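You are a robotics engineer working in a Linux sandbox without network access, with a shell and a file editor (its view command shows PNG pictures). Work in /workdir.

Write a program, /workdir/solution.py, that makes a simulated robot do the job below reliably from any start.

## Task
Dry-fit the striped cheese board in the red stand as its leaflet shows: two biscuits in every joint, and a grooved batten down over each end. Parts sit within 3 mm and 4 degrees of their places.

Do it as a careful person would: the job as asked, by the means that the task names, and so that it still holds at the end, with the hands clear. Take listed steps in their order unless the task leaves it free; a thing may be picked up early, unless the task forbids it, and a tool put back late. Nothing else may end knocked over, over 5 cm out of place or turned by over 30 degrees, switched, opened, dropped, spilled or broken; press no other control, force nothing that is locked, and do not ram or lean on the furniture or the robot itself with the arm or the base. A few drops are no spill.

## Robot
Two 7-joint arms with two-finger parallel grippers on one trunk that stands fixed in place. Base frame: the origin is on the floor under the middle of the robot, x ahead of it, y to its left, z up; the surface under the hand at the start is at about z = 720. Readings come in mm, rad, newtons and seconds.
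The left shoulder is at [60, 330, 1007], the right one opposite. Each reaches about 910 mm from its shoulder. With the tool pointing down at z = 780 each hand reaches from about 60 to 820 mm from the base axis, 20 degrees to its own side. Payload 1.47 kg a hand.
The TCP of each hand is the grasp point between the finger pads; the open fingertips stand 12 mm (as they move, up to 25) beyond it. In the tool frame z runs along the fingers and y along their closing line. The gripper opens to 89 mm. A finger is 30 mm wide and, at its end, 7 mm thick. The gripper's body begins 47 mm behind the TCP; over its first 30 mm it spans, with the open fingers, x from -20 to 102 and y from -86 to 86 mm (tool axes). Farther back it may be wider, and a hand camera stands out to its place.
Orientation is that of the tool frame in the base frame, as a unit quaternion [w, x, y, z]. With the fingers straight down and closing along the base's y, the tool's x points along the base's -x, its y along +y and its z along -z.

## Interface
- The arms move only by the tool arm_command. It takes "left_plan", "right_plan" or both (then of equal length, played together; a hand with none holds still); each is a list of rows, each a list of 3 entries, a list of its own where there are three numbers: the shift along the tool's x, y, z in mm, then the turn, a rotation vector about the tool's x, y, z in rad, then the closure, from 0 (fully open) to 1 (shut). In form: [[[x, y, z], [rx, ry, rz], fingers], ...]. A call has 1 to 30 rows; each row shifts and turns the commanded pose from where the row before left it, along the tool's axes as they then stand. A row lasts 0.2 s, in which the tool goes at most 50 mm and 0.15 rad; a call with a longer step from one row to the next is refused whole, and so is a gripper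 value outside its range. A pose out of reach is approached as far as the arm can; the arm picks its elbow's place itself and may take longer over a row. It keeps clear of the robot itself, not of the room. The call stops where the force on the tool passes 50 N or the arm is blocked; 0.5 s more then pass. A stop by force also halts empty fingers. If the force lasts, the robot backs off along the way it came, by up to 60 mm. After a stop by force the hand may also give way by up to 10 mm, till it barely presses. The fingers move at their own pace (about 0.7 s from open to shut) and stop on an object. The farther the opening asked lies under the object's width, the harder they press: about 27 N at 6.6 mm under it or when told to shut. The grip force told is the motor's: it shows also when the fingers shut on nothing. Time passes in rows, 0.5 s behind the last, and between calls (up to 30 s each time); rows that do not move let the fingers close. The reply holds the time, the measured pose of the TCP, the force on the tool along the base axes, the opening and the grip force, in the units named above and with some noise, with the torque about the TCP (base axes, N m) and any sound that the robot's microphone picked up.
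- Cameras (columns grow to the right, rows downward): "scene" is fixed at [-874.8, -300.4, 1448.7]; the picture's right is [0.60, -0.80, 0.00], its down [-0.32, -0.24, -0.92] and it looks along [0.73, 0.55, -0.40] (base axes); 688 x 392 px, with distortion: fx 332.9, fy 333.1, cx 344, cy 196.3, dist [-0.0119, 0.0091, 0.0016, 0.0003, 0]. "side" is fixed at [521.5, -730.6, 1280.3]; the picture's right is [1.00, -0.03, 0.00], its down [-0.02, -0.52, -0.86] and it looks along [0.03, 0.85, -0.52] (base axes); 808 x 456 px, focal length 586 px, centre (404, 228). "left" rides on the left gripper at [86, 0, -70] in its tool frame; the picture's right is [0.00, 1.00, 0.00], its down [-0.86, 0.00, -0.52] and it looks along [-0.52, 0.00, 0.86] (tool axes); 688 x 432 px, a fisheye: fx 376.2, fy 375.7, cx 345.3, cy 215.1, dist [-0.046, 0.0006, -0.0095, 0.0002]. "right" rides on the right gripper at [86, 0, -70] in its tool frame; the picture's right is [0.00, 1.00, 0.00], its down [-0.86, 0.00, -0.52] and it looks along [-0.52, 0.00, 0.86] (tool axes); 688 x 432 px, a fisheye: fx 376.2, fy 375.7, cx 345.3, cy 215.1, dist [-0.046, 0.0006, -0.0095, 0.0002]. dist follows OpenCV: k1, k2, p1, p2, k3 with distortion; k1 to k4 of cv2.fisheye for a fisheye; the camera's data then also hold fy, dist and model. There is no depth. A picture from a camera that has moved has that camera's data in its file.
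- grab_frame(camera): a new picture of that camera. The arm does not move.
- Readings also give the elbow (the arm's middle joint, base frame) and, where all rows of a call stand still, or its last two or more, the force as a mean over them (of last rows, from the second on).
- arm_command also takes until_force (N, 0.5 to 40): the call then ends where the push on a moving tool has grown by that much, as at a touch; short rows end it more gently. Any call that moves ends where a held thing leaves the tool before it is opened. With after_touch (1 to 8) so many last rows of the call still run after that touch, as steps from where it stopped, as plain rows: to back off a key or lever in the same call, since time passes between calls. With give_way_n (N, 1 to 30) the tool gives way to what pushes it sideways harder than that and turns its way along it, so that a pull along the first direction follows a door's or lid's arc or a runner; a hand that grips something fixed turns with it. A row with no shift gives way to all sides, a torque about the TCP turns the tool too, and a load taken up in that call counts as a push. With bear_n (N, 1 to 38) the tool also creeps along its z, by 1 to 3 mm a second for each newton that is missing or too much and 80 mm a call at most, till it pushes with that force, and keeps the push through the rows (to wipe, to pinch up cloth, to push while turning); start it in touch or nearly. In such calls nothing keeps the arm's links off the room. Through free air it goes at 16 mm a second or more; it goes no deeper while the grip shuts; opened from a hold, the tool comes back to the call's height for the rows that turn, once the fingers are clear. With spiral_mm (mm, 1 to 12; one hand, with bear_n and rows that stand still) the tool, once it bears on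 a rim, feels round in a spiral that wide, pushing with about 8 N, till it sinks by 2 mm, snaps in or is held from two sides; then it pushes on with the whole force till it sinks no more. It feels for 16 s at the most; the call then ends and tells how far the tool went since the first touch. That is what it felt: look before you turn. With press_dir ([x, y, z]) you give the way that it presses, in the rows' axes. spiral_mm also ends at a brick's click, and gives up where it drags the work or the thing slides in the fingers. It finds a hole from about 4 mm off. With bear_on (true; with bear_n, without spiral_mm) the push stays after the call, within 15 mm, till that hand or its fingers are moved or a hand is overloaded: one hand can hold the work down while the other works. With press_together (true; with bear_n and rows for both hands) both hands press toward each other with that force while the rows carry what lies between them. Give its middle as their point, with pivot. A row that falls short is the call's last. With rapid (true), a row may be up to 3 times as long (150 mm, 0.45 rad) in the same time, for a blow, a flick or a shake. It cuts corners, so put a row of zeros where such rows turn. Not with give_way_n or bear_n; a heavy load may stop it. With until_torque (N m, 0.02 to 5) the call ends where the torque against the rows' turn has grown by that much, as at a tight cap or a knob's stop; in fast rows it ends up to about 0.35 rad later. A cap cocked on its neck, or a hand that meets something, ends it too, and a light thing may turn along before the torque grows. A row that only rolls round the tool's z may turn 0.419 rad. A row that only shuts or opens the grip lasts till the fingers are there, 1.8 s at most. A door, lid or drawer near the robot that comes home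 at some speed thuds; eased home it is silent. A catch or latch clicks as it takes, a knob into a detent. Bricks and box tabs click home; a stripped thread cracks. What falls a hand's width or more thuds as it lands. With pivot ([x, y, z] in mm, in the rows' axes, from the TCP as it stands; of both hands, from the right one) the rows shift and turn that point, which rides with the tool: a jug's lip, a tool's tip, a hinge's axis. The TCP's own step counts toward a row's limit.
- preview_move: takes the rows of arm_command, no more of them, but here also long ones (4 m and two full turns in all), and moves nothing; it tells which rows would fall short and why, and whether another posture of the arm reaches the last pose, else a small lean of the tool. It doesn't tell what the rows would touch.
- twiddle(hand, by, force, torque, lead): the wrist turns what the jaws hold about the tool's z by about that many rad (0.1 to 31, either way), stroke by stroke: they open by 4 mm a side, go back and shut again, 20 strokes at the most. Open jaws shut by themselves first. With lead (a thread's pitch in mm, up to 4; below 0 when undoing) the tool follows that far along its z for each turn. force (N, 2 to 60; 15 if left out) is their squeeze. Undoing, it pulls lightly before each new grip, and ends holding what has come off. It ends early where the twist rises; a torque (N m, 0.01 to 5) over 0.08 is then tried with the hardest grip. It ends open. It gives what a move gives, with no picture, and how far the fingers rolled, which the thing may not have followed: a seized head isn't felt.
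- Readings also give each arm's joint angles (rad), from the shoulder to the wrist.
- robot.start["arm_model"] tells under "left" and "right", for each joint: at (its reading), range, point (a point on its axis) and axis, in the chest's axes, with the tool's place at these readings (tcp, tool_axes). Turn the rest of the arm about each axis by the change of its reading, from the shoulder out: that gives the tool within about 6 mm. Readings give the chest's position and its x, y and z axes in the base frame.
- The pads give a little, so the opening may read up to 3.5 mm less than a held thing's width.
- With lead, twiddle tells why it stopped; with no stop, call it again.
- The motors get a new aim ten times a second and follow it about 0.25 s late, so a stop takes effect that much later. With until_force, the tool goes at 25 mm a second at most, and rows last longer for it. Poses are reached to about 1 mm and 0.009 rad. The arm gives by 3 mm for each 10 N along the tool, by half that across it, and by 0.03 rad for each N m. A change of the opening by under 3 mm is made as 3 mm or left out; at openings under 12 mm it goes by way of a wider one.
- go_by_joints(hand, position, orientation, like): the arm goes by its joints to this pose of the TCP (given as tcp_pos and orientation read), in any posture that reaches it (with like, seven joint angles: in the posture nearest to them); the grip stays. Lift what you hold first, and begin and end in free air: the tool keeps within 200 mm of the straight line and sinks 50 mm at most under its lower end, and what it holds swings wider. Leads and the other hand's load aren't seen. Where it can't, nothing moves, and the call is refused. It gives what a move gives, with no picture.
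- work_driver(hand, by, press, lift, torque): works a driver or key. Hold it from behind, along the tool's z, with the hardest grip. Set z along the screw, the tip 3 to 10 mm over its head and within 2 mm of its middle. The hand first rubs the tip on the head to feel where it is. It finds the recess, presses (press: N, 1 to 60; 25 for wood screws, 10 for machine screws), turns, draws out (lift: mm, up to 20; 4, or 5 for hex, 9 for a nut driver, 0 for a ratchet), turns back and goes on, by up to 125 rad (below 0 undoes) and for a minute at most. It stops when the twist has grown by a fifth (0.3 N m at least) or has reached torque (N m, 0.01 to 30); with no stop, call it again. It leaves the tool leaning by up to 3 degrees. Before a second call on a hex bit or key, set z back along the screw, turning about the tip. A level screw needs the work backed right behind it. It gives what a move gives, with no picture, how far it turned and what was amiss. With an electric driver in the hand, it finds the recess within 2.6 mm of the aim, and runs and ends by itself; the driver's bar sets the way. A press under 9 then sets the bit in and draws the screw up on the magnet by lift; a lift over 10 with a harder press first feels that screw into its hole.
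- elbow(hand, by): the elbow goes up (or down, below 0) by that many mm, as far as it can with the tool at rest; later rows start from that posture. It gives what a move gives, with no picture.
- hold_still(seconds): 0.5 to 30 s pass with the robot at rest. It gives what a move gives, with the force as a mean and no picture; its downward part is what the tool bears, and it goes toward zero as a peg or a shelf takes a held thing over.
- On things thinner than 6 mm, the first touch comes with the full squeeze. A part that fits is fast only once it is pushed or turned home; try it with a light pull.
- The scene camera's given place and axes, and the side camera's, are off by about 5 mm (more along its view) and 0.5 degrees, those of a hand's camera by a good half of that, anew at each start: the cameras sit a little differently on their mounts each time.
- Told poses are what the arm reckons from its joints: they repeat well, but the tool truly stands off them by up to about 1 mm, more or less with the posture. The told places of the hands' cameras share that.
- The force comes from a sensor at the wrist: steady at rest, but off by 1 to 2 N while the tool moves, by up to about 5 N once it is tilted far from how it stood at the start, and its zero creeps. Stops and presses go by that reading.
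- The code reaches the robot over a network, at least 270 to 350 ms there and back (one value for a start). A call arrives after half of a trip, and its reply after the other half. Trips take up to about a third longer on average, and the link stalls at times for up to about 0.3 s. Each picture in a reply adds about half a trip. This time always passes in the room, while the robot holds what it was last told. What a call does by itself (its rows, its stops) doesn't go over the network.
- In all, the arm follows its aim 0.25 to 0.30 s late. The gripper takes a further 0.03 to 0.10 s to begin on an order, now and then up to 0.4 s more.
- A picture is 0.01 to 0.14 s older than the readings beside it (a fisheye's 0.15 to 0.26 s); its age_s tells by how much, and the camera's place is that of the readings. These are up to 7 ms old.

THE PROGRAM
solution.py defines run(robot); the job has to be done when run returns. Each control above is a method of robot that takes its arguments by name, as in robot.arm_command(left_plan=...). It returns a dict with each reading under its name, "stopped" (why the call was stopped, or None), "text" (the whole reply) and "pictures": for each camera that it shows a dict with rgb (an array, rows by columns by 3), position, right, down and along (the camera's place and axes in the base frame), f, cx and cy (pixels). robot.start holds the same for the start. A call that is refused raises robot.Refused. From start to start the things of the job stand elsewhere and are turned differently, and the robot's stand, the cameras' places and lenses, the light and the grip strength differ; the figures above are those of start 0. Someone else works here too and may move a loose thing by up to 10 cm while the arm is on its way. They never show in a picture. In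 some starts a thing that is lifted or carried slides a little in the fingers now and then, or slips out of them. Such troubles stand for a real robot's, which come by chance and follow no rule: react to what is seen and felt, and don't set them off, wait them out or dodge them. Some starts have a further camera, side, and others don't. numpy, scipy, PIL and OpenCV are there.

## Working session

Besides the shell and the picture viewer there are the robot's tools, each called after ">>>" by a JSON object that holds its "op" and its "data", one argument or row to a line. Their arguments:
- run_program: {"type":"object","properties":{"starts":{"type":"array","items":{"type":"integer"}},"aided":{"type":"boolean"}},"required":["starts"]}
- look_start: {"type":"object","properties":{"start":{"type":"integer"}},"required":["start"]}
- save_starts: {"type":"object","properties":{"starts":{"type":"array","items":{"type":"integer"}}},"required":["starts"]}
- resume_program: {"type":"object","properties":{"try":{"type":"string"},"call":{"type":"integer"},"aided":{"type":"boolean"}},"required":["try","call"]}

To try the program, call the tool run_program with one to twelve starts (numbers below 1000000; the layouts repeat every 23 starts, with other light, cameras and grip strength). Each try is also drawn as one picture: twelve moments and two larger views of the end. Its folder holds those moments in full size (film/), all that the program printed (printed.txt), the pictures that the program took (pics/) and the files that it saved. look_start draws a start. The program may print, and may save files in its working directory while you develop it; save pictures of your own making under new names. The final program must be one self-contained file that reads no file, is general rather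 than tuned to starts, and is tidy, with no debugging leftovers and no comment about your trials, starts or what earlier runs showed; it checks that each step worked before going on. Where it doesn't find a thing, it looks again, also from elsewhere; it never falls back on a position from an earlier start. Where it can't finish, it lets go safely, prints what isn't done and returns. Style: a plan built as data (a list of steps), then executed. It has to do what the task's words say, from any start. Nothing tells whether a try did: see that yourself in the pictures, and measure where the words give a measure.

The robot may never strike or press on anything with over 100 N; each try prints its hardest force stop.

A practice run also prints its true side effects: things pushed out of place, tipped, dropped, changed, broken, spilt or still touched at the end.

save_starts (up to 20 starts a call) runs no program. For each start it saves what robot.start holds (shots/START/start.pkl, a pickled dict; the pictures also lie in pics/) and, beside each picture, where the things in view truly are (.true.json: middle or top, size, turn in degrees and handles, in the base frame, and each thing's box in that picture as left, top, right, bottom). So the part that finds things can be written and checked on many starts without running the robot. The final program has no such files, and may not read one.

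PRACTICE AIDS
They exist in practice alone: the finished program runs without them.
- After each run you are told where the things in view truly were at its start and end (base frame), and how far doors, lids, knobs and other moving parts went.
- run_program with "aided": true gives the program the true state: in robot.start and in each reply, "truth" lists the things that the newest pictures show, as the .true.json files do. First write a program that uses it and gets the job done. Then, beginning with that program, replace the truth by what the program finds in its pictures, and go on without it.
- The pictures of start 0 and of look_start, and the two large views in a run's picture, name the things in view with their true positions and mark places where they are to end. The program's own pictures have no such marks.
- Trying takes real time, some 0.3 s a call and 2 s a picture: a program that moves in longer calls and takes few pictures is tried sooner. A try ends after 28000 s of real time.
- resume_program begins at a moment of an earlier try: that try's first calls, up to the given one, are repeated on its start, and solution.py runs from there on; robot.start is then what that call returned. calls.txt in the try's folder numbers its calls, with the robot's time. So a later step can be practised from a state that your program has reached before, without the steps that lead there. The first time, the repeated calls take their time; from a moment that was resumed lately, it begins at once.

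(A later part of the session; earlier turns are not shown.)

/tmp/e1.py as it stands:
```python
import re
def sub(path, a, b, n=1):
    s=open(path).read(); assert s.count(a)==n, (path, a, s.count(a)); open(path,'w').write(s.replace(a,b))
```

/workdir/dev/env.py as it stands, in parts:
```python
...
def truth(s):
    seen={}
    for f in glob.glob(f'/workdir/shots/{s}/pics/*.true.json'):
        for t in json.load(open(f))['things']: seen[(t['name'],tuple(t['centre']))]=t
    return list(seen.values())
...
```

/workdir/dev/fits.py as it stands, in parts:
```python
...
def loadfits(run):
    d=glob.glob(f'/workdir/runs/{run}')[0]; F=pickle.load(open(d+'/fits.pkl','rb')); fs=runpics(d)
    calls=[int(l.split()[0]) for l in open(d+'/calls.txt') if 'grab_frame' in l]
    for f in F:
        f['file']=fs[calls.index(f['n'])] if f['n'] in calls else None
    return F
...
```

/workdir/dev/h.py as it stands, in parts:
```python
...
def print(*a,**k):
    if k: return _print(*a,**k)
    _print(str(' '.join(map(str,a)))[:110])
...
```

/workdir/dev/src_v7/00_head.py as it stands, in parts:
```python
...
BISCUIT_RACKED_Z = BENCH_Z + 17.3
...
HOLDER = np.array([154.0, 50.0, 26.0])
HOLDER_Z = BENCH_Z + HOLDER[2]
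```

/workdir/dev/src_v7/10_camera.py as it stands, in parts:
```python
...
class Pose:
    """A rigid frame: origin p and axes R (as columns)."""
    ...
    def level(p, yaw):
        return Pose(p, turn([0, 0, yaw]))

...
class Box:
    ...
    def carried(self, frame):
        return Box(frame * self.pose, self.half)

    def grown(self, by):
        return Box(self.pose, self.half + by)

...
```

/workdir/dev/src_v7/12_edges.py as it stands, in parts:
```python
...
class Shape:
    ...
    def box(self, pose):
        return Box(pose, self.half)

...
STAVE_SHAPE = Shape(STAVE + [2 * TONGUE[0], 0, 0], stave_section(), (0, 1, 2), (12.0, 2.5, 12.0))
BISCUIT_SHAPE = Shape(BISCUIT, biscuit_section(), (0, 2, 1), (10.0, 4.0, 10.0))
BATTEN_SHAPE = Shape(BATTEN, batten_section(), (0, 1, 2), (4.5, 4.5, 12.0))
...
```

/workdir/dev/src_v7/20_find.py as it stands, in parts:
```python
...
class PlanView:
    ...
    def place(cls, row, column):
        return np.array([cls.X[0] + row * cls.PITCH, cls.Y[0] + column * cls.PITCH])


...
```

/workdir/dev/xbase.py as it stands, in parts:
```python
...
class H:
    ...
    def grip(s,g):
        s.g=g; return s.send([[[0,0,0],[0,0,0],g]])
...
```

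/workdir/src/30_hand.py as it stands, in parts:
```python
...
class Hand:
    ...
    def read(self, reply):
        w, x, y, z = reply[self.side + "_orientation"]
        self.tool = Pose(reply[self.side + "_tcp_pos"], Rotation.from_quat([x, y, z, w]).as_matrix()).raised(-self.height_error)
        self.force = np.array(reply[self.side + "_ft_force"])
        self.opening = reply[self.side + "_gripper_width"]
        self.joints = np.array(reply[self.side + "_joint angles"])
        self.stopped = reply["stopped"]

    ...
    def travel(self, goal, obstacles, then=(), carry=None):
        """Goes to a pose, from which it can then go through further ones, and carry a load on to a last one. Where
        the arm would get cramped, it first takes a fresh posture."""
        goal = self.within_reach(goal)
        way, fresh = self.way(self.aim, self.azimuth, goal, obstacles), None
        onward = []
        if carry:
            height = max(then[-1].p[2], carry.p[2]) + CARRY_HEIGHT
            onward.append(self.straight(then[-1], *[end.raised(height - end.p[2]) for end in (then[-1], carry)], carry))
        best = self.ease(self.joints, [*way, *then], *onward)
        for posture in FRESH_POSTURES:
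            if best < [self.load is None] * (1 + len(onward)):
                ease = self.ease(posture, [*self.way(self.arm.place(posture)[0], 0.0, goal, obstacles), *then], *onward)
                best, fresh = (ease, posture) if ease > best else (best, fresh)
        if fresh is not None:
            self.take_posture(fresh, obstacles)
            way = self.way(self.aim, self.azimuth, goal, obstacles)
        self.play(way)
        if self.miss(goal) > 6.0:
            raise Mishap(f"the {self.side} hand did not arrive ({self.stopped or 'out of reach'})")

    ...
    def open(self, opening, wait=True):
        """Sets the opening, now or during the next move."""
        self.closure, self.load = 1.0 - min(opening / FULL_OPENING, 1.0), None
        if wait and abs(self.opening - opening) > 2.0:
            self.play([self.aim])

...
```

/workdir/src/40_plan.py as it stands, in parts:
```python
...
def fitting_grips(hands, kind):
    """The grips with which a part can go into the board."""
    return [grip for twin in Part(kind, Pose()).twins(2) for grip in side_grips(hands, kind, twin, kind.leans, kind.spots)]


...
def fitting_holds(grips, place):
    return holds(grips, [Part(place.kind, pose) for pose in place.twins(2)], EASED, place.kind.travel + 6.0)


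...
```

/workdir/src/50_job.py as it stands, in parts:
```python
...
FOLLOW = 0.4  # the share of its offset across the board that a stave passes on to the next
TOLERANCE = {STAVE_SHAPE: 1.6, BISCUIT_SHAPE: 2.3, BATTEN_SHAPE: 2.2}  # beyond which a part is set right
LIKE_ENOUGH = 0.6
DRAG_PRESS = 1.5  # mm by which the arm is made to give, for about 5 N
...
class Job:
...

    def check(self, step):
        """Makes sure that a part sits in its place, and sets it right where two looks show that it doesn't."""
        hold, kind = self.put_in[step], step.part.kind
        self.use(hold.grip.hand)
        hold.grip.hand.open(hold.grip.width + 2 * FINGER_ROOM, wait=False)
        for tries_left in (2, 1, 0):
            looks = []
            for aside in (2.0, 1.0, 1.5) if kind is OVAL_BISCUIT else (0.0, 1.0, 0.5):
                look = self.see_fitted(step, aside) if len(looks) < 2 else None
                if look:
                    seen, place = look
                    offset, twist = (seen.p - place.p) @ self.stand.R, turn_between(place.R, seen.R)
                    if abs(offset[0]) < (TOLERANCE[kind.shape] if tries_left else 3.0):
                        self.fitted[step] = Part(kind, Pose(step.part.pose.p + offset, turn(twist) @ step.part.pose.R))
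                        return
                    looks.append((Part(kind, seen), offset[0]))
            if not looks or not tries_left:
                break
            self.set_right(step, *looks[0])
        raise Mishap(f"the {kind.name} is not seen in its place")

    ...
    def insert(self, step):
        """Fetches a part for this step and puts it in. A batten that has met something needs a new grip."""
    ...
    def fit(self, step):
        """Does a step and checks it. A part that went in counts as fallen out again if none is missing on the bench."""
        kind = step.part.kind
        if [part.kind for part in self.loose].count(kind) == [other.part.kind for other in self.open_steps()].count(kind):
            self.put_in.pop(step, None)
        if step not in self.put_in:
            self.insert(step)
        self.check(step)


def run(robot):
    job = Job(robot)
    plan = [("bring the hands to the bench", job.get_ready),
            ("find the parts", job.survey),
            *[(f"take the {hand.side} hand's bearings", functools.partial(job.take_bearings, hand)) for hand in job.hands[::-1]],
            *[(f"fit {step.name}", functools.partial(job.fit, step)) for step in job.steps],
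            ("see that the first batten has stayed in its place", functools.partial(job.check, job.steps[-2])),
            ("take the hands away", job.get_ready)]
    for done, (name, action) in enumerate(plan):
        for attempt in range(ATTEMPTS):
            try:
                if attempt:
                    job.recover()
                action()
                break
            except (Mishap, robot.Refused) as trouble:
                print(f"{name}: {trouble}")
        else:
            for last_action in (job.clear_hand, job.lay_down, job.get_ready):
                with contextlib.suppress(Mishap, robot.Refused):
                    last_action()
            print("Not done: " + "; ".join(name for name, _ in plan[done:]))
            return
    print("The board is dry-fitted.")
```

```bash
cd /workdir && python3 - <<'E'
exec(open('/tmp/e1.py').read())
sub('src/30_hand.py',"if best < [self.load is None] * (1 + len(onward)):","if best < [True] * (1 + len(onward)):")
E
cat > dev/res.py <<'E'


# ======== dev harness: begin with some steps done (for resume)
_init0=Job.__init__
def _init1(j,robot):
    _init0(j,robot); y0=_STAND[1]
    j.stand=Pose.level([*_STAND,730],np.pi/2)
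    j.holder=Box(Pose.level([_STAND[0]+40,y0-310,HOLDER_Z-HOLDER[2]/2],0),HOLDER/2)
    j.slots=[BISCUIT_SHAPE.box(Pose.level([_STAND[0]-176+44*i,y0+dy,BISCUIT_RACKED_Z],np.pi/2)).grown(1.0) for i in range(4) for dy in(-196,-284)]
    for step in j.steps[:_DONE]:
        j.fitted[step]=step.part; place=step.part.carried(j.stand)
        j.put_in[step]=min(fitting_holds(fitting_grips(j.hands,place.kind),place),key=lambda h:h.cost+h.grip.cost)
    _N['call']=0
Job.__init__=_init1
_fit2=Job.fit
Job.fit=lambda j,step:None if step in j.steps[:_DONE] else _fit2(j,step)
_tb0=Job.take_bearings
Job.take_bearings=lambda j,h:None if _DONE else _tb0(j,h)
E
echo "_STAND=(725,0); _DONE=14" > dev/rcfg.py; dev/build.sh dev/h.py dev/res.py dev/rcfg.py; sed -n '361,364p' runs/026_start35/calls.txt; grep -n "allow\|height_err" runs/026_start35/log.txt | head -3; sed -n 1,9p runs/026_start35/log.txt | cut -c1-150
```

```text
361 701.0 s arm_command
362 702.5 s arm_command
363 702.9 s grab_frame
364 707.4 s arm_command
   3   13.8     travel left [ 579.7  399.7 1020.1] az0 pi0 le42 miss 0.7 q [ 0.2 -0.2 -0.3  2.5  0.2  0.2 -0.3]
   5   16.8     travel left [ 579.3  170.4 1019.6] az0 pi0 le42 miss 1.1 q [-0.2 -0.2  0.5  2.3 -0.5  0.3  0.8]
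   8   22.3     travel right [ 579.9 -349.3 1019.5] az0 pi0 le42 miss 1.1 q [ 0.6 -0.3 -0.7  2.5 -0.5  0.2  0.3]
  10   25.3     travel right [ 580.  -120.2 1020.5] az0 pi0 le42 miss 0.7 q [ 0.6 -0.1 -0.1  2.2 -0.8  0.4  1.1]
  11   25.3 SURVEY stand [725.5   1.1 730. ] 90.2 [('pla', [696.0, 303.0, 737.0], -1), ('slo', [609.0, 97.0, 737.0], 78), ('map', [722.0, 251.0, 737.0
  12   38.1     travel right [729.3 -48.6 862.6] az90 pi0 le38 miss 0.9 q [-0.   1.   0.4  1.1  0.4  1.  -1.6]
  13   38.1       fit stand pic 13 d[-2.6  1.1 -0.7] r[-1.  1. -5.] q1.00 
  15   46.3     travel left [723.3  55.3 871.1] az-90 pi0 le38 miss 1.2 q [-0.   0.9  0.4  1.2  0.4  1.  -1.5]
  16   46.3       fit stand pic 16 d[ 1.5 -0.9  0.5] r[ 2. -0.  3.] q1.00 
```

>>> {"op": "resume_program", "data": {
  "try": "026_start35",
  "call": 363
}}

```text
start 35: the program ran to its end; ended at 826 s after 58 calls; force stops 0; side effects: none; picture: runs/027_start35/film.png
truly, at the start (base frame, mm): tongued walnut stave middle [610.0, 97.0, 737.0], turned 78.0 degrees; tongued maple stave middle [690.0, 356.0, 737.0], turned -5.0 degrees; tongued cherry stave middle [759.0, 156.0, 737.0], turned -171.0 degrees; tongued maple stave middle [722.0, 249.0, 737.0], turned -10.0 degrees; tongued walnut stave middle [695.0, 301.0, 737.0], turned -1.0 degrees; oval beech biscuit middle [549.0, -196.0, 737.0], turned -90.0 degrees; oval beech biscuit middle [593.0, -196.0, 737.0], turned -90.0 degrees; oval beech biscuit middle [637.0, -196.0, 737.0], turned -90.0 degrees; oval beech biscuit middle [681.0, -196.0, 737.0], turned -90.0 degrees; oval beech biscuit middle [549.0, -284.0, 737.0], turned -90.0 degrees; oval beech biscuit middle [593.0, -284.0, 737.0], turned -90.0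 degrees; oval beech biscuit middle [637.0, -284.0, 737.0], turned -90.0 degrees; oval beech biscuit middle [681.0, -284.0, 737.0], turned -90.0 degrees; grooved oak batten middle [730.0, -310.0, 811.0], turned -90.0 degrees; grooved oak batten middle [800.0, -310.0, 811.0], turned -90.0 degrees
truly, at the end (base frame, mm): tongued walnut stave middle [725.0, -1.0, 745.0], turned 90.0 degrees; tongued maple stave middle [726.0, -2.0, 847.0], turned -91.0 degrees; tongued cherry stave middle [725.0, -2.0, 813.0], turned 89.0 degrees; tongued maple stave middle [725.0, -1.0, 779.0], turned -90.0 degrees; tongued walnut stave middle [726.0, -3.0, 881.0], turned -91.0 degrees; grooved oak batten middle [725.0, -105.0, 813.0], turned -90.0 degrees; grooved oak batten middle [726.0, 102.0, 813.0], turned 90.0 degrees; brown mailer left inner wall middle [625.0, -604.0, 721.0], turned to 0.0 degrees (shut 90.0, open 0.0); brown mailer left wall top middle [625.0, -630.0, 721.0], turned to -0.0 degrees (shut 90.0, open 0.0); brown mailer left outer wall middle [625.0, -657.0, 721.0], turned to -0.0 degrees (shut 90.0, open 0.0); brown mailer left front ear middle [551.0, -663.0, 721.0], turned to -0.0 degrees (shut 90.0, open 0.0); brown mailer left back ear middle [699.0, -663.0, 721.0], turned to 0.0 degrees (shut 90.0, open 0.0); brown mailer left lid wing middle [776.0, -676.0, 721.0], turned to 0.0 degrees (shut 90.0, open 0.0); brown mailer front wall middle [550.0, -770.0, 721.0], turned to 0.0 degrees (shut 90.0, open 0.0); brown mailer middle [625.0, -770.0, 721.0], turned -90.0 degrees; mailer leaflet middle [982.0, -460.0, 853.0], turned -90.0 degrees
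truly, parts that move: brown mailer left inner wall turns from 90 (shut) to 0 (open) degrees: 0 at the start, 0 to 0 on the way, 0 at the end; brown mailer front wall turns from 90 (shut) to 0 (open) degrees: 0 at the start, 0 to 0 on the way, 0 at the end; brown mailer left wall top turns from 90 (shut) to 0 (open) degrees: -0 at the start, -0 to -0 on the way, -0 at the end; brown mailer left outer wall turns from 90 (shut) to 0 (open) degrees: -0 at the start, -0 to -0 on the way, -0 at the end; brown mailer left front ear turns from 90 (shut) to 0 (open) degrees: -0 at the start, -0 to -0 on the way, -0 at the end; brown mailer left back ear turns from 90 (shut) to 0 (open) degrees: 0 at the start, 0 to 0 on the way, 0 at the end; brown mailer left lid wing turns from 90 (shut) to 0 (open) degrees: 0 at the start, 0 to 0 on the way, 0 at the end
The board is dry-fitted.
calls 58 t 825.5
```

```bash
cd /workdir && awk '$1>=36' runs/027_start35/log.txt | grep -v "fit batten\|until_force" | sed -E 's/ q \[.*//; s/ +/ /g' | cut -c1-150; grep -c . runs/027_start35/log.txt; python3 - <<'E'
import json,glob
for f in glob.glob('/workdir/runs/027_start35/*'): print(f)
E
```

```text
 37 781.2 settle [-0.2 0.2 0. ] miss 0.4 f [-1.8 0.6 -3.2]
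 39 789.4 feel False [ 0.3 -1.4 -0.9] f [-2.6 0.8 -3.2] w 17.9
 39 789.4 lower -> 15.1
 42 794.3 settle [-0.1 -0.5 -0.4] miss 0.7 f [-2.9 0.9 -3.1]
 43 796.7 feel True [ 0.1 -0.3 15. ] f [-2.6 0.5 -3.5] w 17.9
 43 796.7 lower -> 9.1
 46 801.6 settle [0.4 0.2 0.2] miss 0.7 f [-1.5 1.9 -3.7]
 47 804.9 feel True [-0.5 -0.4 5.8] f [-2. 1.7 -2.4] w 17.9
 47 804.9 lower -> -0.2
 50 809.1 travel left [725. 154.5 955.8] az-90 pi0 le42 miss 0.7
 51 809.1 fit stand pic 51 d[-0. -1.5 0.7] r[-0. 1. -1.] q1.00 
 51 809.1 check [-1.1 -0.7 0. ]
 53 817.6 travel right [ 728.3 -147.6 946.7] az90 pi0 le42 miss 1.5
 54 817.6 fit stand pic 54 d[-1.1 1. -1.5] r[ 0. 2. -1.] q1.00 
 54 817.6 check [-2.4 -0.7 0. ]
 55 820.0 travel right [ 683. -147.9 946.8] az90 pi0 le42 miss 1.2
 56 820.0 fit stand pic 56 d[-1.3 1.9 -0.9] r[-0. 0. -3.] q1.00 
 56 820.0 check [-2.1 -1.3 0. ]
82
/workdir/runs/027_start35/log.txt
/workdir/runs/027_start35/film
/workdir/runs/027_start35/calls.txt
/workdir/runs/027_start35/solution.py
/workdir/runs/027_start35/fits.pkl
/workdir/runs/027_start35/printed.txt
/workdir/runs/027_start35/strays.pkl
/workdir/runs/027_start35/truth.pkl
/workdir/runs/027_start35/pics
/workdir/runs/027_start35/film.png
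```

```bash
cd /workdir && python3 - <<'E'
exec(open('/tmp/e1.py').read())
p='src/50_job.py'
sub(p,'''TOLERANCE = {STAVE_SHAPE: 1.6, BISCUIT_SHAPE: 2.3, BATTEN_SHAPE: 2.2}  # beyond which a part is set right
''','''TOLERANCE, STAVE_TOLERANCE = 2.2, 1.6  # beyond which a part is set right; the battens will shift a stave a little
''')
sub(p,"    def check(self, step):","    def check(self, step, tolerance=TOLERANCE):")
sub(p,"(TOLERANCE[kind.shape] if tries_left else 3.0)","(tolerance if tries_left else 3.0)")
sub(p,'''            self.insert(step)
        self.check(step)
''','''            self.insert(step)
        self.check(step, STAVE_TOLERANCE if kind.shape is STAVE_SHAPE else TOLERANCE)
''')
sub(p,'''            ("see that the first batten has stayed in its place", functools.partial(job.check, job.steps[-2])),
''','''            *[(f"see that {step.name} has stayed in its place", functools.partial(job.check, step)) for step in job.steps[-3:]],
''')
E
grep -n 'Step(f' src/16_parts.py
```

```text
73:            steps.append(Step(f"{end} biscuit of joint {level}", Part(OVAL_BISCUIT, Pose([way * SLOT_OFFSET, 0, joint]))))
74:        steps.append(Step(f"stave {level + 1}, the {kind.name}", Part(kind, Pose([0, 0, joint + STAVE[2] / 2]))))
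77:        steps.append(Step(f"{end} batten", Part(GROOVED_BATTEN, Pose(R=turn(UP * yaw)) * batten)))
```

```bash
cd /workdir && python3 - <<'E'
exec(open('/tmp/e1.py').read())
sub('src/50_job.py','f"see that {step.name} has stayed in its place"','f"look again at {step.name}"')
E
dev/build.sh dev/h.py dev/res.py dev/rcfg.py
```

```text
(no output)
```

>>> {"op": "resume_program", "data": {
  "try": "026_start35",
  "call": 363
}}

```text
start 35: the program ran to its end; ended at 833 s after 60 calls; force stops 0; side effects: none; picture: runs/028_start35/film.png
truly, at the start (base frame, mm): tongued walnut stave middle [610.0, 97.0, 737.0], turned 78.0 degrees; tongued maple stave middle [690.0, 356.0, 737.0], turned -5.0 degrees; tongued cherry stave middle [759.0, 156.0, 737.0], turned -171.0 degrees; tongued maple stave middle [722.0, 249.0, 737.0], turned -10.0 degrees; tongued walnut stave middle [695.0, 301.0, 737.0], turned -1.0 degrees; oval beech biscuit middle [549.0, -196.0, 737.0], turned -90.0 degrees; oval beech biscuit middle [593.0, -196.0, 737.0], turned -90.0 degrees; oval beech biscuit middle [637.0, -196.0, 737.0], turned -90.0 degrees; oval beech biscuit middle [681.0, -196.0, 737.0], turned -90.0 degrees; oval beech biscuit middle [549.0, -284.0, 737.0], turned -90.0 degrees; oval beech biscuit middle [593.0, -284.0, 737.0], turned -90.0 degrees; oval beech biscuit middle [637.0, -284.0, 737.0], turned -90.0 degrees; oval beech biscuit middle [681.0, -284.0, 737.0], turned -90.0 degrees; grooved oak batten middle [730.0, -310.0, 811.0], turned -90.0 degrees; grooved oak batten middle [800.0, -310.0, 811.0], turned -90.0 degrees
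truly, at the end (base frame, mm): tongued walnut stave middle [725.0, -1.0, 745.0], turned 90.0 degrees; tongued maple stave middle [725.0, -2.0, 847.0], turned -91.0 degrees; tongued cherry stave middle [725.0, -2.0, 813.0], turned 89.0 degrees; tongued maple stave middle [725.0, -1.0, 779.0], turned -91.0 degrees; tongued walnut stave middle [725.0, -2.0, 881.0], turned -91.0 degrees; grooved oak batten middle [724.0, -105.0, 813.0], turned -90.0 degrees; grooved oak batten middle [726.0, 102.0, 813.0], turned 90.0 degrees; brown mailer left inner wall middle [625.0, -604.0, 721.0], turned to 0.0 degrees (shut 90.0, open 0.0); brown mailer left wall top middle [625.0, -630.0, 721.0], turned to -0.0 degrees (shut 90.0, open 0.0); brown mailer left outer wall middle [625.0, -657.0, 721.0], turned to -0.0 degrees (shut 90.0, open 0.0); brown mailer left front ear middle [551.0, -663.0, 721.0], turned to -0.0 degrees (shut 90.0, open 0.0); brown mailer left back ear middle [699.0, -663.0, 721.0], turned to 0.0 degrees (shut 90.0, open 0.0); brown mailer left lid wing middle [776.0, -676.0, 721.0], turned to 0.0 degrees (shut 90.0, open 0.0); brown mailer front wall middle [550.0, -770.0, 721.0], turned to 0.0 degrees (shut 90.0, open 0.0); brown mailer middle [625.0, -770.0, 721.0], turned -90.0 degrees; mailer leaflet middle [982.0, -460.0, 853.0], turned -90.0 degrees
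truly, parts that move: brown mailer front wall turns from 90 (shut) to 0 (open) degrees: 0 at the start, 0 to 0 on the way, 0 at the end; brown mailer left inner wall turns from 90 (shut) to 0 (open) degrees: 0 at the start, 0 to 0 on the way, 0 at the end; brown mailer left wall top turns from 90 (shut) to 0 (open) degrees: -0 at the start, -0 to -0 on the way, -0 at the end; brown mailer left outer wall turns from 90 (shut) to 0 (open) degrees: -0 at the start, -0 to -0 on the way, -0 at the end; brown mailer left front ear turns from 90 (shut) to 0 (open) degrees: -0 at the start, -0 to -0 on the way, -0 at the end; brown mailer left back ear turns from 90 (shut) to 0 (open) degrees: 0 at the start, 0 to 0 on the way, 0 at the end; brown mailer left lid wing turns from 90 (shut) to 0 (open) degrees: 0 at the start, 0 to 0 on the way, 0 at the end
The board is dry-fitted.
calls 60 t 833.3
```

```bash
cd /workdir && awk '$1>=33' runs/028_start35/log.txt | grep -v "fit batten\|until_force" | sed -E 's/ q \[.*//; s/ +/ /g' | cut -c1-150; S=3 W=330 H=1100 python3 dev/fits.py 028_start35 $(grep "fit stave" runs/028_start35/log.txt | awk '{print $1}' | tail -2)
```

```text
 34 778.8 travel left [ 680.3 124.2 1064.6] az-90 pi0 le42 miss 2.2
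 35 778.8 fit stave pic 35 d[11.1 -2. 0.4] r[ 0. -0. -4.] q0.88 
 35 778.8 fit stand pic 35 d[-0.6 -1.5 -0. ] r[ 0. -0. 6.] q1.00 
 35 778.8 aim [-0.6 -2.4 0. ] -4 over 11.7
 38 785.3 settle [0.4 0. 0.1] miss 0.8 f [-1.9 0.8 -3.1]
 40 793.4 feel False [ 0.7 -0.6 0.1] f [-4.2 0.6 -2. ] w 17.9
 40 793.4 lower -> 16.1
 43 798.3 settle [ 0.3 -0.1 0.5] miss 0.8 f [-2.5 0.5 -2.9]
 44 801.5 feel True [-0.2 -0.8 5.7] f [-3.6 1. -2.1] w 17.9
 44 801.5 lower -> -0.3
 47 805.9 travel left [725.1 155. 955.7] az-90 pi0 le42 miss 1.1
 48 805.9 fit stand pic 48 d[ 0. -0.7 1. ] r[-0. 2. -0.] q1.00 
 48 805.9 check [-1.6 -0.5 0. ]
 50 814.2 travel right [727.7 -45. 994. ] az90 pi0 le38 miss 2.4
 51 814.2 fit stand pic 51 d[-1.9 1. -0.5] r[ 0. 1. -1.] q1.00 
 51 814.2 fit stave pic 51 d[-2.9 -0.6 1.1] r[ 0. 0. -16.] q0.75 
 51 814.2 check [-2.9 -0.6 0. ]
 52 816.6 travel right [683. -44.9 993.7] az90 pi0 le38 miss 2.6
 53 816.6 fit stand pic 53 d[-1.2 1.8 -0.8] r[-0. 0. 1.] q1.00 
 53 816.6 fit stave pic 53 d[ 0.8 -1.3 0.5] r[ -0. -0. -15.] q1.00 
 53 816.6 check [ 0.8 -1.3 0. ]
 54 819.2 travel right [ 727.6 -147.5 947.1] az90 pi0 le41 miss 1.6
 55 819.2 fit stand pic 55 d[-1.2 0.9 -1.7] r[ 0. 2. -1.] q1.00 
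 55 819.2 check [-1.9 0.8 0. ]
 57 827.7 travel left [725. 154.6 955.9] az-90 pi0 le42 miss 1.1
 58 827.7 fit stand pic 58 d[-0.8 -1.5 0.3] r[-0. 0. -2.] q0.91 
 58 827.7 check [-0.6 -0. 0. ]Traceback (most recent call last):
  File "/workdir/dev/fits.py", line 24, in <module>
    F=loadfits(sys.argv[1]); s=int(os.environ.get('S',2))
  File "/workdir/dev/fits.py", line 8, in loadfits
    f['file']=fs[calls.index(f['n'])] if f['n'] in calls else None
              ~~^^^^^^^^^^^^^^^^^^^^^
IndexError: list index out of range
```

View /workdir/pics/a.png

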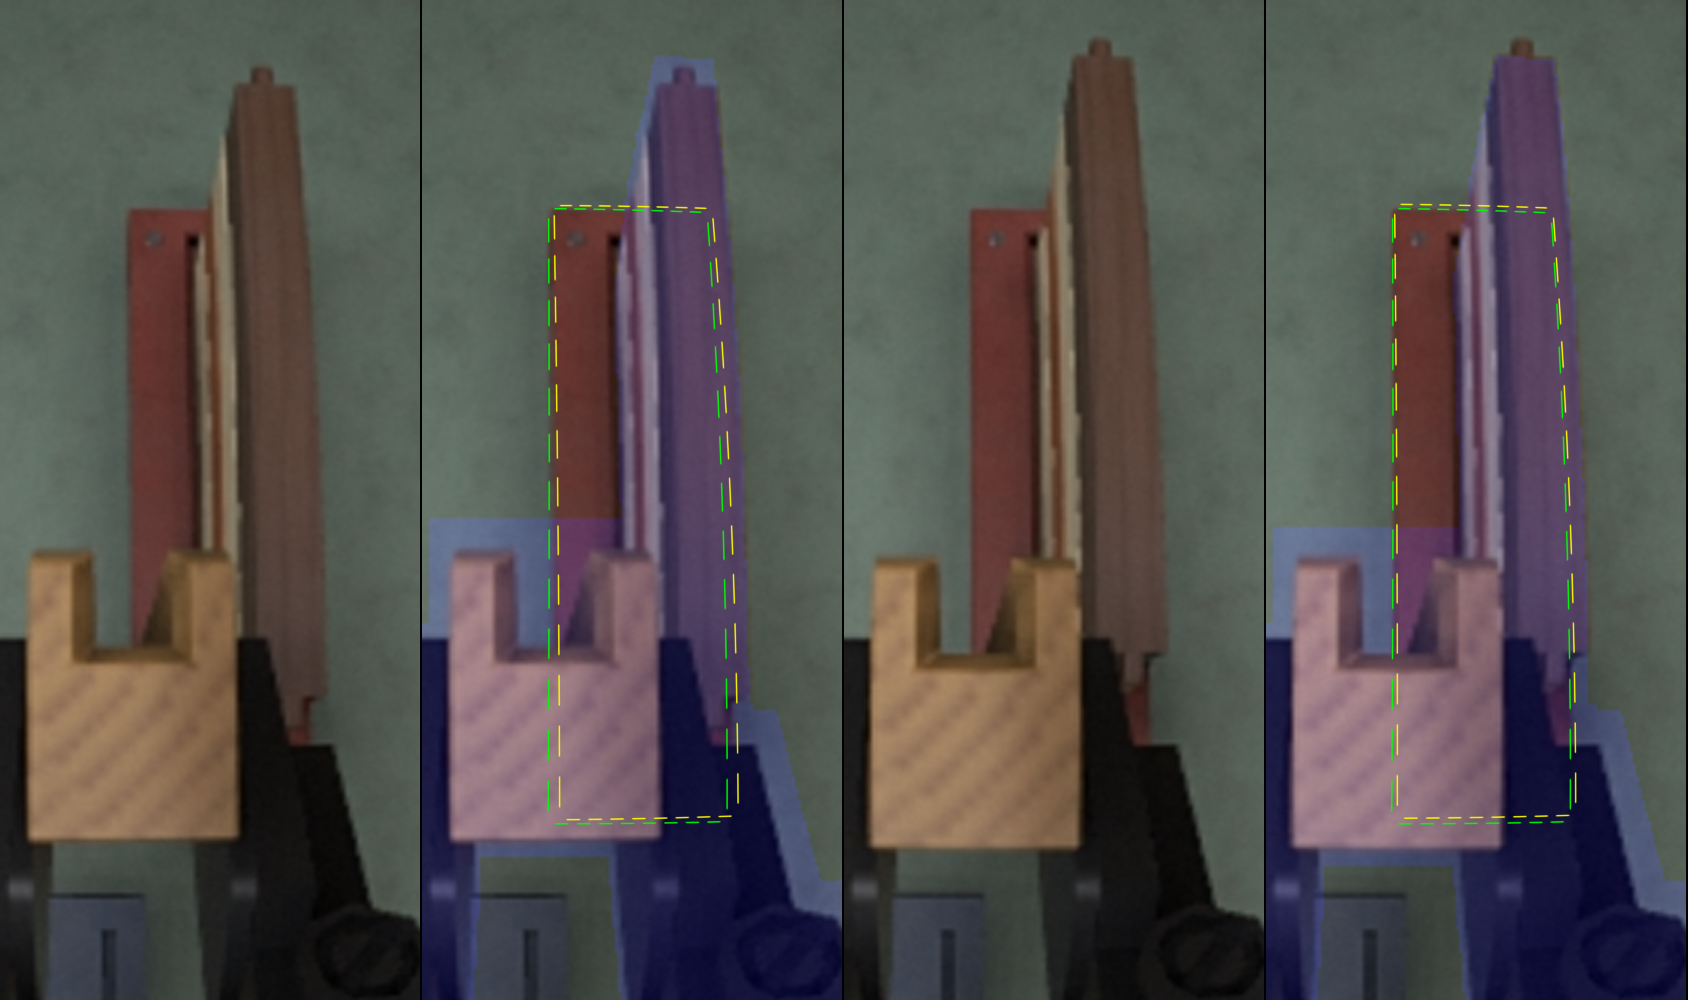

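```bash
cd /workdir && python3 - <<'E'
exec(open('/tmp/e1.py').read())
sub('dev/fits.py',"""    for f in F:
        f['file']""","""    own=sorted(pickle.load(open(d+'/truth.pkl','rb')))
    if len(own)<len(calls): calls=own; fs=fs[-len(own):]
    for f in F:
        f['file']""")
E
S=3 W=420 H=1100 python3 dev/fits.py 028_start35 51 53
```

```text
(no output)
```

View /workdir/pics/a.png

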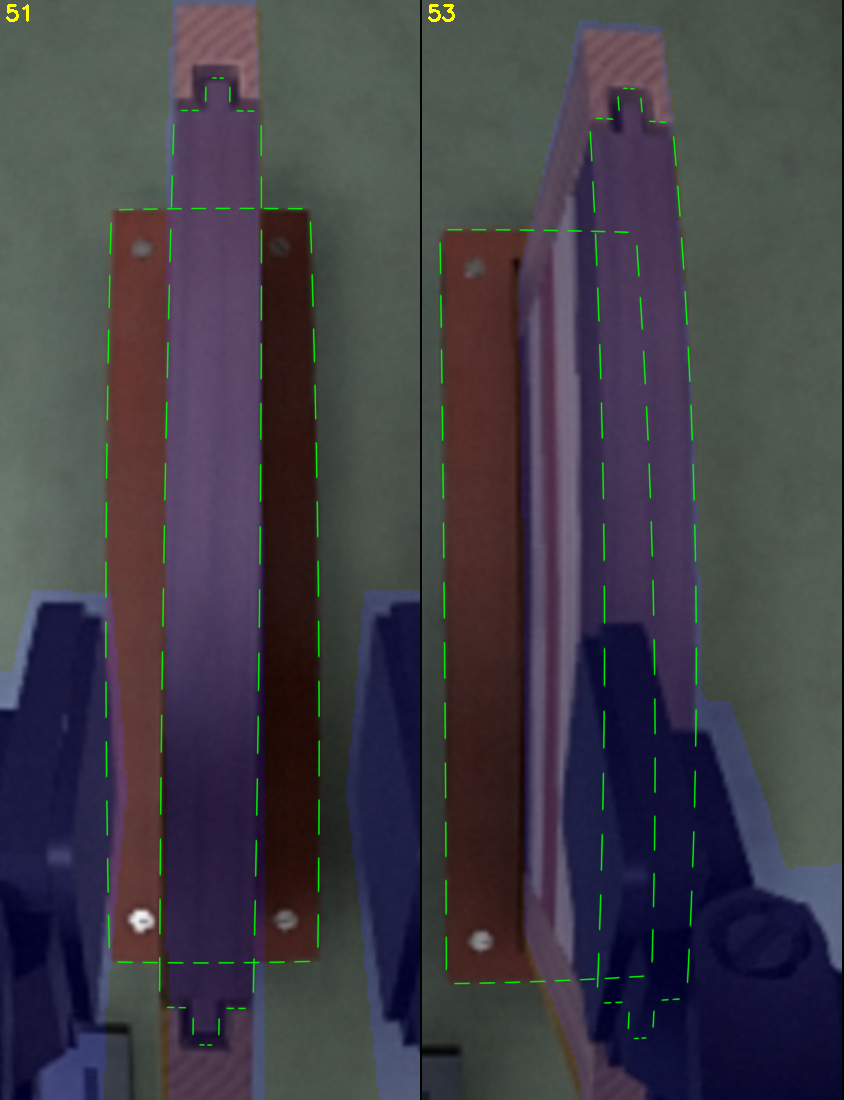

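```bash
cd /workdir && python3 - <<'E'
exec(open('/tmp/e1.py').read())
p='src/50_job.py'
sub(p,'''TOLERANCE, STAVE_TOLERANCE = 2.2, 1.6  # beyond which a part is set right; the battens will shift a stave a little
''','''TOLERANCE = {STAVE_SHAPE: 1.6, BISCUIT_SHAPE: 2.3, BATTEN_SHAPE: 1.8}  # beyond which a part is set right
''')
sub(p,"    def check(self, step, tolerance=TOLERANCE):","    def check(self, step):")
sub(p,"(tolerance if tries_left else 3.0)","(TOLERANCE[kind.shape] if tries_left else 3.0)")
sub(p,"        self.check(step, STAVE_TOLERANCE if kind.shape is STAVE_SHAPE else TOLERANCE)\n","        self.check(step)\n")
sub(p,'''(f"look again at {step.name}", functools.partial(job.check, step)) for step in job.steps[-3:]]''','''(f"look again at the {step.name}", functools.partial(job.check, step)) for step in job.steps[-2:]]''')
E
echo "_STAND=(725,0); _DONE=14; TOLERANCE[BATTEN_SHAPE]=1.3" > dev/rcfg.py; dev/build.sh dev/h.py dev/res.py dev/rcfg.py
```

```text
(no output)
```

>>> {"op": "resume_program", "data": {
  "try": "026_start35",
  "call": 363
}}

```text
start 35: the program ran to its end; ended at 995 s after 148 calls; force stops 0; side effects: none; picture: runs/029_start35/film.png
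truly, at the start (base frame, mm): tongued walnut stave middle [610.0, 97.0, 737.0], turned 78.0 degrees; tongued maple stave middle [690.0, 356.0, 737.0], turned -5.0 degrees; tongued cherry stave middle [759.0, 156.0, 737.0], turned -171.0 degrees; tongued maple stave middle [722.0, 249.0, 737.0], turned -10.0 degrees; tongued walnut stave middle [695.0, 301.0, 737.0], turned -1.0 degrees; oval beech biscuit middle [549.0, -196.0, 737.0], turned -90.0 degrees; oval beech biscuit middle [593.0, -196.0, 737.0], turned -90.0 degrees; oval beech biscuit middle [637.0, -196.0, 737.0], turned -90.0 degrees; oval beech biscuit middle [681.0, -196.0, 737.0], turned -90.0 degrees; oval beech biscuit middle [549.0, -284.0, 737.0], turned -90.0 degrees; oval beech biscuit middle [593.0, -284.0, 737.0], turned -90.0 degrees; oval beech biscuit middle [637.0, -284.0, 737.0], turned -90.0 degrees; oval beech biscuit middle [681.0, -284.0, 737.0], turned -90.0 degrees; grooved oak batten middle [730.0, -310.0, 811.0], turned -90.0 degrees; grooved oak batten middle [800.0, -310.0, 811.0], turned -90.0 degrees
truly, at the end (base frame, mm): tongued walnut stave middle [725.0, 1.0, 745.0], turned 90.0 degrees; tongued maple stave middle [725.0, 0.0, 847.0], turned -90.0 degrees; tongued cherry stave middle [725.0, 1.0, 813.0], turned 90.0 degrees; tongued maple stave middle [725.0, 1.0, 779.0], turned -90.0 degrees; tongued walnut stave middle [725.0, 0.0, 881.0], turned -90.0 degrees; grooved oak batten middle [725.0, -104.0, 813.0], turned -90.0 degrees; grooved oak batten middle [725.0, 104.0, 813.0], turned 90.0 degrees; brown mailer left inner wall middle [625.0, -604.0, 721.0], turned to 0.0 degrees (shut 90.0, open 0.0); brown mailer left wall top middle [625.0, -630.0,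 721.0], turned to -0.0 degrees (shut 90.0, open 0.0); brown mailer left outer wall middle [625.0, -657.0, 721.0], turned to -0.0 degrees (shut 90.0, open 0.0); brown mailer left front ear middle [551.0, -663.0, 721.0], turned to -0.0 degrees (shut 90.0, open 0.0); brown mailer left back ear middle [699.0, -663.0, 721.0], turned to 0.0 degrees (shut 90.0, open 0.0); brown mailer left lid wing middle [776.0, -676.0, 721.0], turned to 0.0 degrees (shut 90.0, open 0.0); brown mailer front wall middle [550.0, -770.0, 721.0], turned to 0.0 degrees (shut 90.0, open 0.0); brown mailer middle [625.0, -770.0, 721.0], turned -90.0 degrees; mailer leaflet middle [982.0, -460.0, 853.0], turned -90.0 degrees
truly, parts that move: brown mailer front wall turns from 90 (shut) to 0 (open) degrees: 0 at the start, 0 to 0 on the way, 0 at the end; brown mailer left inner wall turns from 90 (shut) to 0 (open) degrees: 0 at the start, 0 to 0 on the way, 0 at the end; brown mailer left wall top turns from 90 (shut) to 0 (open) degrees: -0 at the start, -0 to -0 on the way, -0 at the end; brown mailer left outer wall turns from 90 (shut) to 0 (open) degrees: -0 at the start, -0 to -0 on the way, -0 at the end; brown mailer left front ear turns from 90 (shut) to 0 (open) degrees: -0 at the start, -0 to -0 on the way, -0 at the end; brown mailer left back ear turns from 90 (shut) to 0 (open) degrees: 0 at the start, 0 to 0 on the way, 0 at the end; brown mailer left lid wing turns from 90 (shut) to 0 (open) degrees: 0 at the start, 0 to 0 on the way, 0 at the end
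fit left batten: the batten does not go in
The board is dry-fitted.
calls 148 t 994.4
```

```bash
cd /workdir && awk '$1>=33' runs/029_start35/log.txt | grep -v "fit batten\|until_force\|fit stand" | sed -E 's/ q \[.*//; s/ +/ /g' | cut -c1-150
```

```text
 34 779.7 travel left [ 681.8 125.7 1066.3] az-90 pi0 le43 miss 4.3
 35 779.7 fit stave pic 35 d[-2.9 -2. 0.2] r[-0. -0. -5.] q0.50 
 35 779.7 aim [-1.5 -2.5 0. ] -5 over -1.4
 37 784.0 settle [ 0.4 -0.1 0.1] miss 0.7 f [-2. 0.6 -3.1]
 38 785.7 feel True [ 0.7 -0.1 153.8] f [-1.8 0.7 -1.9] w 17.9
 38 785.7 lower -> 169.8
 41 790.5 settle [ 0.1 0. -0.2] miss 0.5 f [-2. 0.5 -2.9]
 42 792.2 feel True [ -0. 0.4 154.1] f [-1.9 0.4 -2.1] w 17.9
 42 792.2 lower -> 170.1
 45 797.2 settle [ 0.3 -0.5 -0. ] miss 0.8 f [-1.7 0.8 -3.1]
 46 798.9 feel True [ 0.7 -0.3 153.8] f [-2.1 0.6 -2.2] w 17.9
 46 798.9 lower -> 169.8
 48 802.2 settle [-0.1 0.2 -0. ] miss 0.4 f [-1.8 0.7 -3. ]
 49 803.8 feel True [ -0.5 0. 154. ] f [-2.1 0.8 -2.5] w 17.9
 49 803.8 lower -> 170.1
 50 805.4 settle [ 0.4 0.2 -0.2] miss 0.6 f [-1.7 0.5 -3.2]
 51 807.0 feel True [ 0.8 0.5 154. ] f [-2.4 0.5 -2. ] w 17.9
 51 807.0 lower -> 170.1
 54 811.9 settle [ 0.2 -0.2 0.1] miss 0.6 f [-1.7 0.7 -3. ]
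 55 813.6 feel True [ 0.2 0.1 154.1] f [-2.1 0.6 -2.4] w 17.9
 55 813.6 lower -> 170.2
 58 818.7 settle [0.6 0.2 0.5] miss 1.1 f [-2. 0.6 -2.9]
 59 820.4 feel True [ 0.7 0.6 153.9] f [-2.4 1.1 -2. ] w 17.9
 59 820.4 lower -> 170.0
 60 821.4 MISHAP in fit the batten does not go in
 60 821.4 RECOVER left [ 727.7 120.8 1057.6] az-90 pi0 le42 w 17.9
 60 821.4 PUTBACK
 62 827.5 travel left [549.7 39.2 918. ] az0 pi0 le42 miss 1.7
 63 833.3 feel True [-0.5 -0.1 6.4] f [0.6 1.5 0.2] w 17.9
 65 836.1 SETDOWN batten [569.2 39.9 805. ] up[-0.0, 0.0, 1.0] yaw0
 67 840.9 travel left [ 578.9 399.1 1020. ] az0 pi0 le42 miss 1.7
 69 844.1 travel left [ 579.2 169.1 1020. ] az0 pi0 le42 miss 1.5
 73 850.9 travel right [ 579.8 -350.7 1020.4] az0 pi0 le42 miss 1.2
 75 854.1 travel right [ 579.8 -120.8 1020.7] az0 pi0 le42 miss 1.4
 76 854.1 SURVEY stand [725. 0. 730.] 90.0 [('bat', [566.0, 36.0, 805.0], 0)]
 76 854.1 STEP left batten
 78 864.0 travel left [516.8 34.5 942.9] az1 pi0 le42 miss 1.7
 80 866.8 travel left [548.7 39.6 926.1] az0 pi0 le42 miss 0.7
 81 866.8 take batten [567.1 39.2 805. ] yaw -0.8 left tilt 0
 82 871.0 feel False [-0.1 -0.6 -1.1] f [0.9 1.4 0.5] w 29.7
 83 872.3 shut w 17.9 f [0.9 1.3 0.6] err [-0.2 -0.7 -1. ]
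 85 877.7 travel left [ 680. 122.2 1060.2] az-90 pi0 le42 miss 1.5
 86 877.7 fit stave pic 86 d[10.6 -1.8 -0.2] r[ 0. -0. -9.] q1.00 
 86 877.7 aim [-0.6 -2.6 0. ] -9 over 11.2
 88 882.1 settle [-0.4 -0. -0.1] miss 0.6 f [-1.7 0.8 -3. ]
 90 890.5 feel False [-1. 0.3 -1.1] f [-2.8 0.8 -2.9] w 17.9
 90 890.5 lower -> 14.8
 93 895.3 settle [0. 0.8 0.8] miss 1.3 f [-4.2 2. -2.5]
 94 897.8 feel True [-0.4 0.1 16.2] f [-3.6 1. -2.8] w 18.5
 94 897.8 lower -> 10.2
 97 902.7 settle [ 0.2 -0.3 -0.2] miss 0.5 f [-3.1 1.4 -2.1]
 98 905.0 feel True [ 0. 0.1 16.1] f [-3.3 1.1 -2.4] w 17.9
 98 905.0 lower -> 10.1
 101 909.8 settle [-0.8 0.8 -0.7] miss 1.7 f [-4.4 0.5 -3. ]
 102 912.1 feel True [-0.1 0.3 16.3] f [-4.3 0.3 -2.1] w 18.5
 102 912.1 lower -> 10.4
 105 916.9 settle [-0.1 0.5 -0.3] miss 0.8 f [-1.7 1. -2.7]
 106 920.4 feel True [-0.4 -0.2 5.7] f [-2.2 0. -1.7] w 17.9
 106 920.4 lower -> -0.2
 109 924.7 travel left [725. 155.1 956. ] az-90 pi0 le42 miss 1.2
 110 924.7 check [ 1.4 -0.5 0. ]
 111 927.0 travel left [679.6 154.7 956. ] az-90 pi0 le42 miss 0.6
 112 927.0 check [ 0.7 -1.2 0. ]
 114 935.6 travel right [ 728. -148.3 950.4] az90 pi0 le42 miss 3.2
 115 935.6 check [-1.8 0.9 0. ]
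 116 938.0 travel right [ 682.5 -147.9 949.8] az90 pi0 le42 miss 2.8
 117 938.0 check [-2.3 0.2 0. ]
 118 940.4 travel right [ 722.9 -126.2 936.5] az90 pi0 le42 miss 2.7
 119 944.1 feel False [-0.1 0.2 2.2] f [ 0. -0.2 -0.8] w 29.7
 120 945.4 shut w 17.9 f [ 0.2 -0.2 -0.8] err [-0.1 0.1 2. ]
 124 951.4 settle [ 0.3 0. -0.4] miss 1.1 f [ 1.6 -0.5 -1. ]
 125 953.2 feel False [0.6 0.8 5.7] f [ 0. -1.8 6.6] w 17.9
 125 953.2 lower -> -0.1
 128 958.0 travel right [ 729.1 -149.1 947.8] az90 pi0 le42 miss 1.8
 129 958.0 check [1.7 0.3 0. ]
 130 960.4 travel right [ 683.7 -148.4 948. ] az90 pi0 le42 miss 1.0
 131 960.4 check [ 1.8 -0.4 0. ]
 132 962.6 travel right [ 724.8 -123.6 933.9] az90 pi0 le42 miss 0.8
 133 966.3 feel False [ 0.3 -0.5 -0.9] f [-0.3 0.1 -0.9] w 30.5
 134 967.6 shut w 17.9 f [-0.3 0. -0.9] err [ 0.4 -0.5 -0.7]
 138 973.5 settle [-0.1 -0.2 0.1] miss 0.8 f [ 0.2 0.2 -1.8]
 139 975.8 feel True [ 0.5 -0.1 6. ] f [-0.2 0.2 -0.5] w 17.9
 139 975.8 lower -> -0.1
 142 980.2 travel right [ 727.3 -147.8 947.8] az90 pi0 le42 miss 0.9
 143 980.2 check [-0. -0.8 0. ]
 145 988.7 travel left [725.9 154.9 956.6] az-90 pi0 le42 miss 1.9
 146 988.7 check [-0.1 0.9 0. ]
```

```bash
cd /workdir; ls; wc -l src/*.py; cat dev/build.sh; cat /tmp/e1.py 2>/dev/null | head
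```

```text
dev
pics
runs
shots
solution.py
src
start0
survey.py
    37 src/00_head.py
   144 src/10_camera.py
   265 src/12_edges.py
    55 src/14_gripper.py
    80 src/16_parts.py
   246 src/20_find.py
   134 src/22_stray.py
    44 src/28_arm.py
   287 src/30_hand.py
   331 src/40_plan.py
   616 src/50_job.py
  2239 total
#!/bin/bash
# dev/build.sh [harness.py]
cd /workdir; cat src/*.py > solution.py; for f in "$@"; do cat $f >> solution.py; done; python3 -c "exec(open('solution.py').read())"
import re
def sub(path, a, b, n=1):
    s=open(path).read(); assert s.count(a)==n, (path, a, s.count(a)); open(path,'w').write(s.replace(a,b))
```

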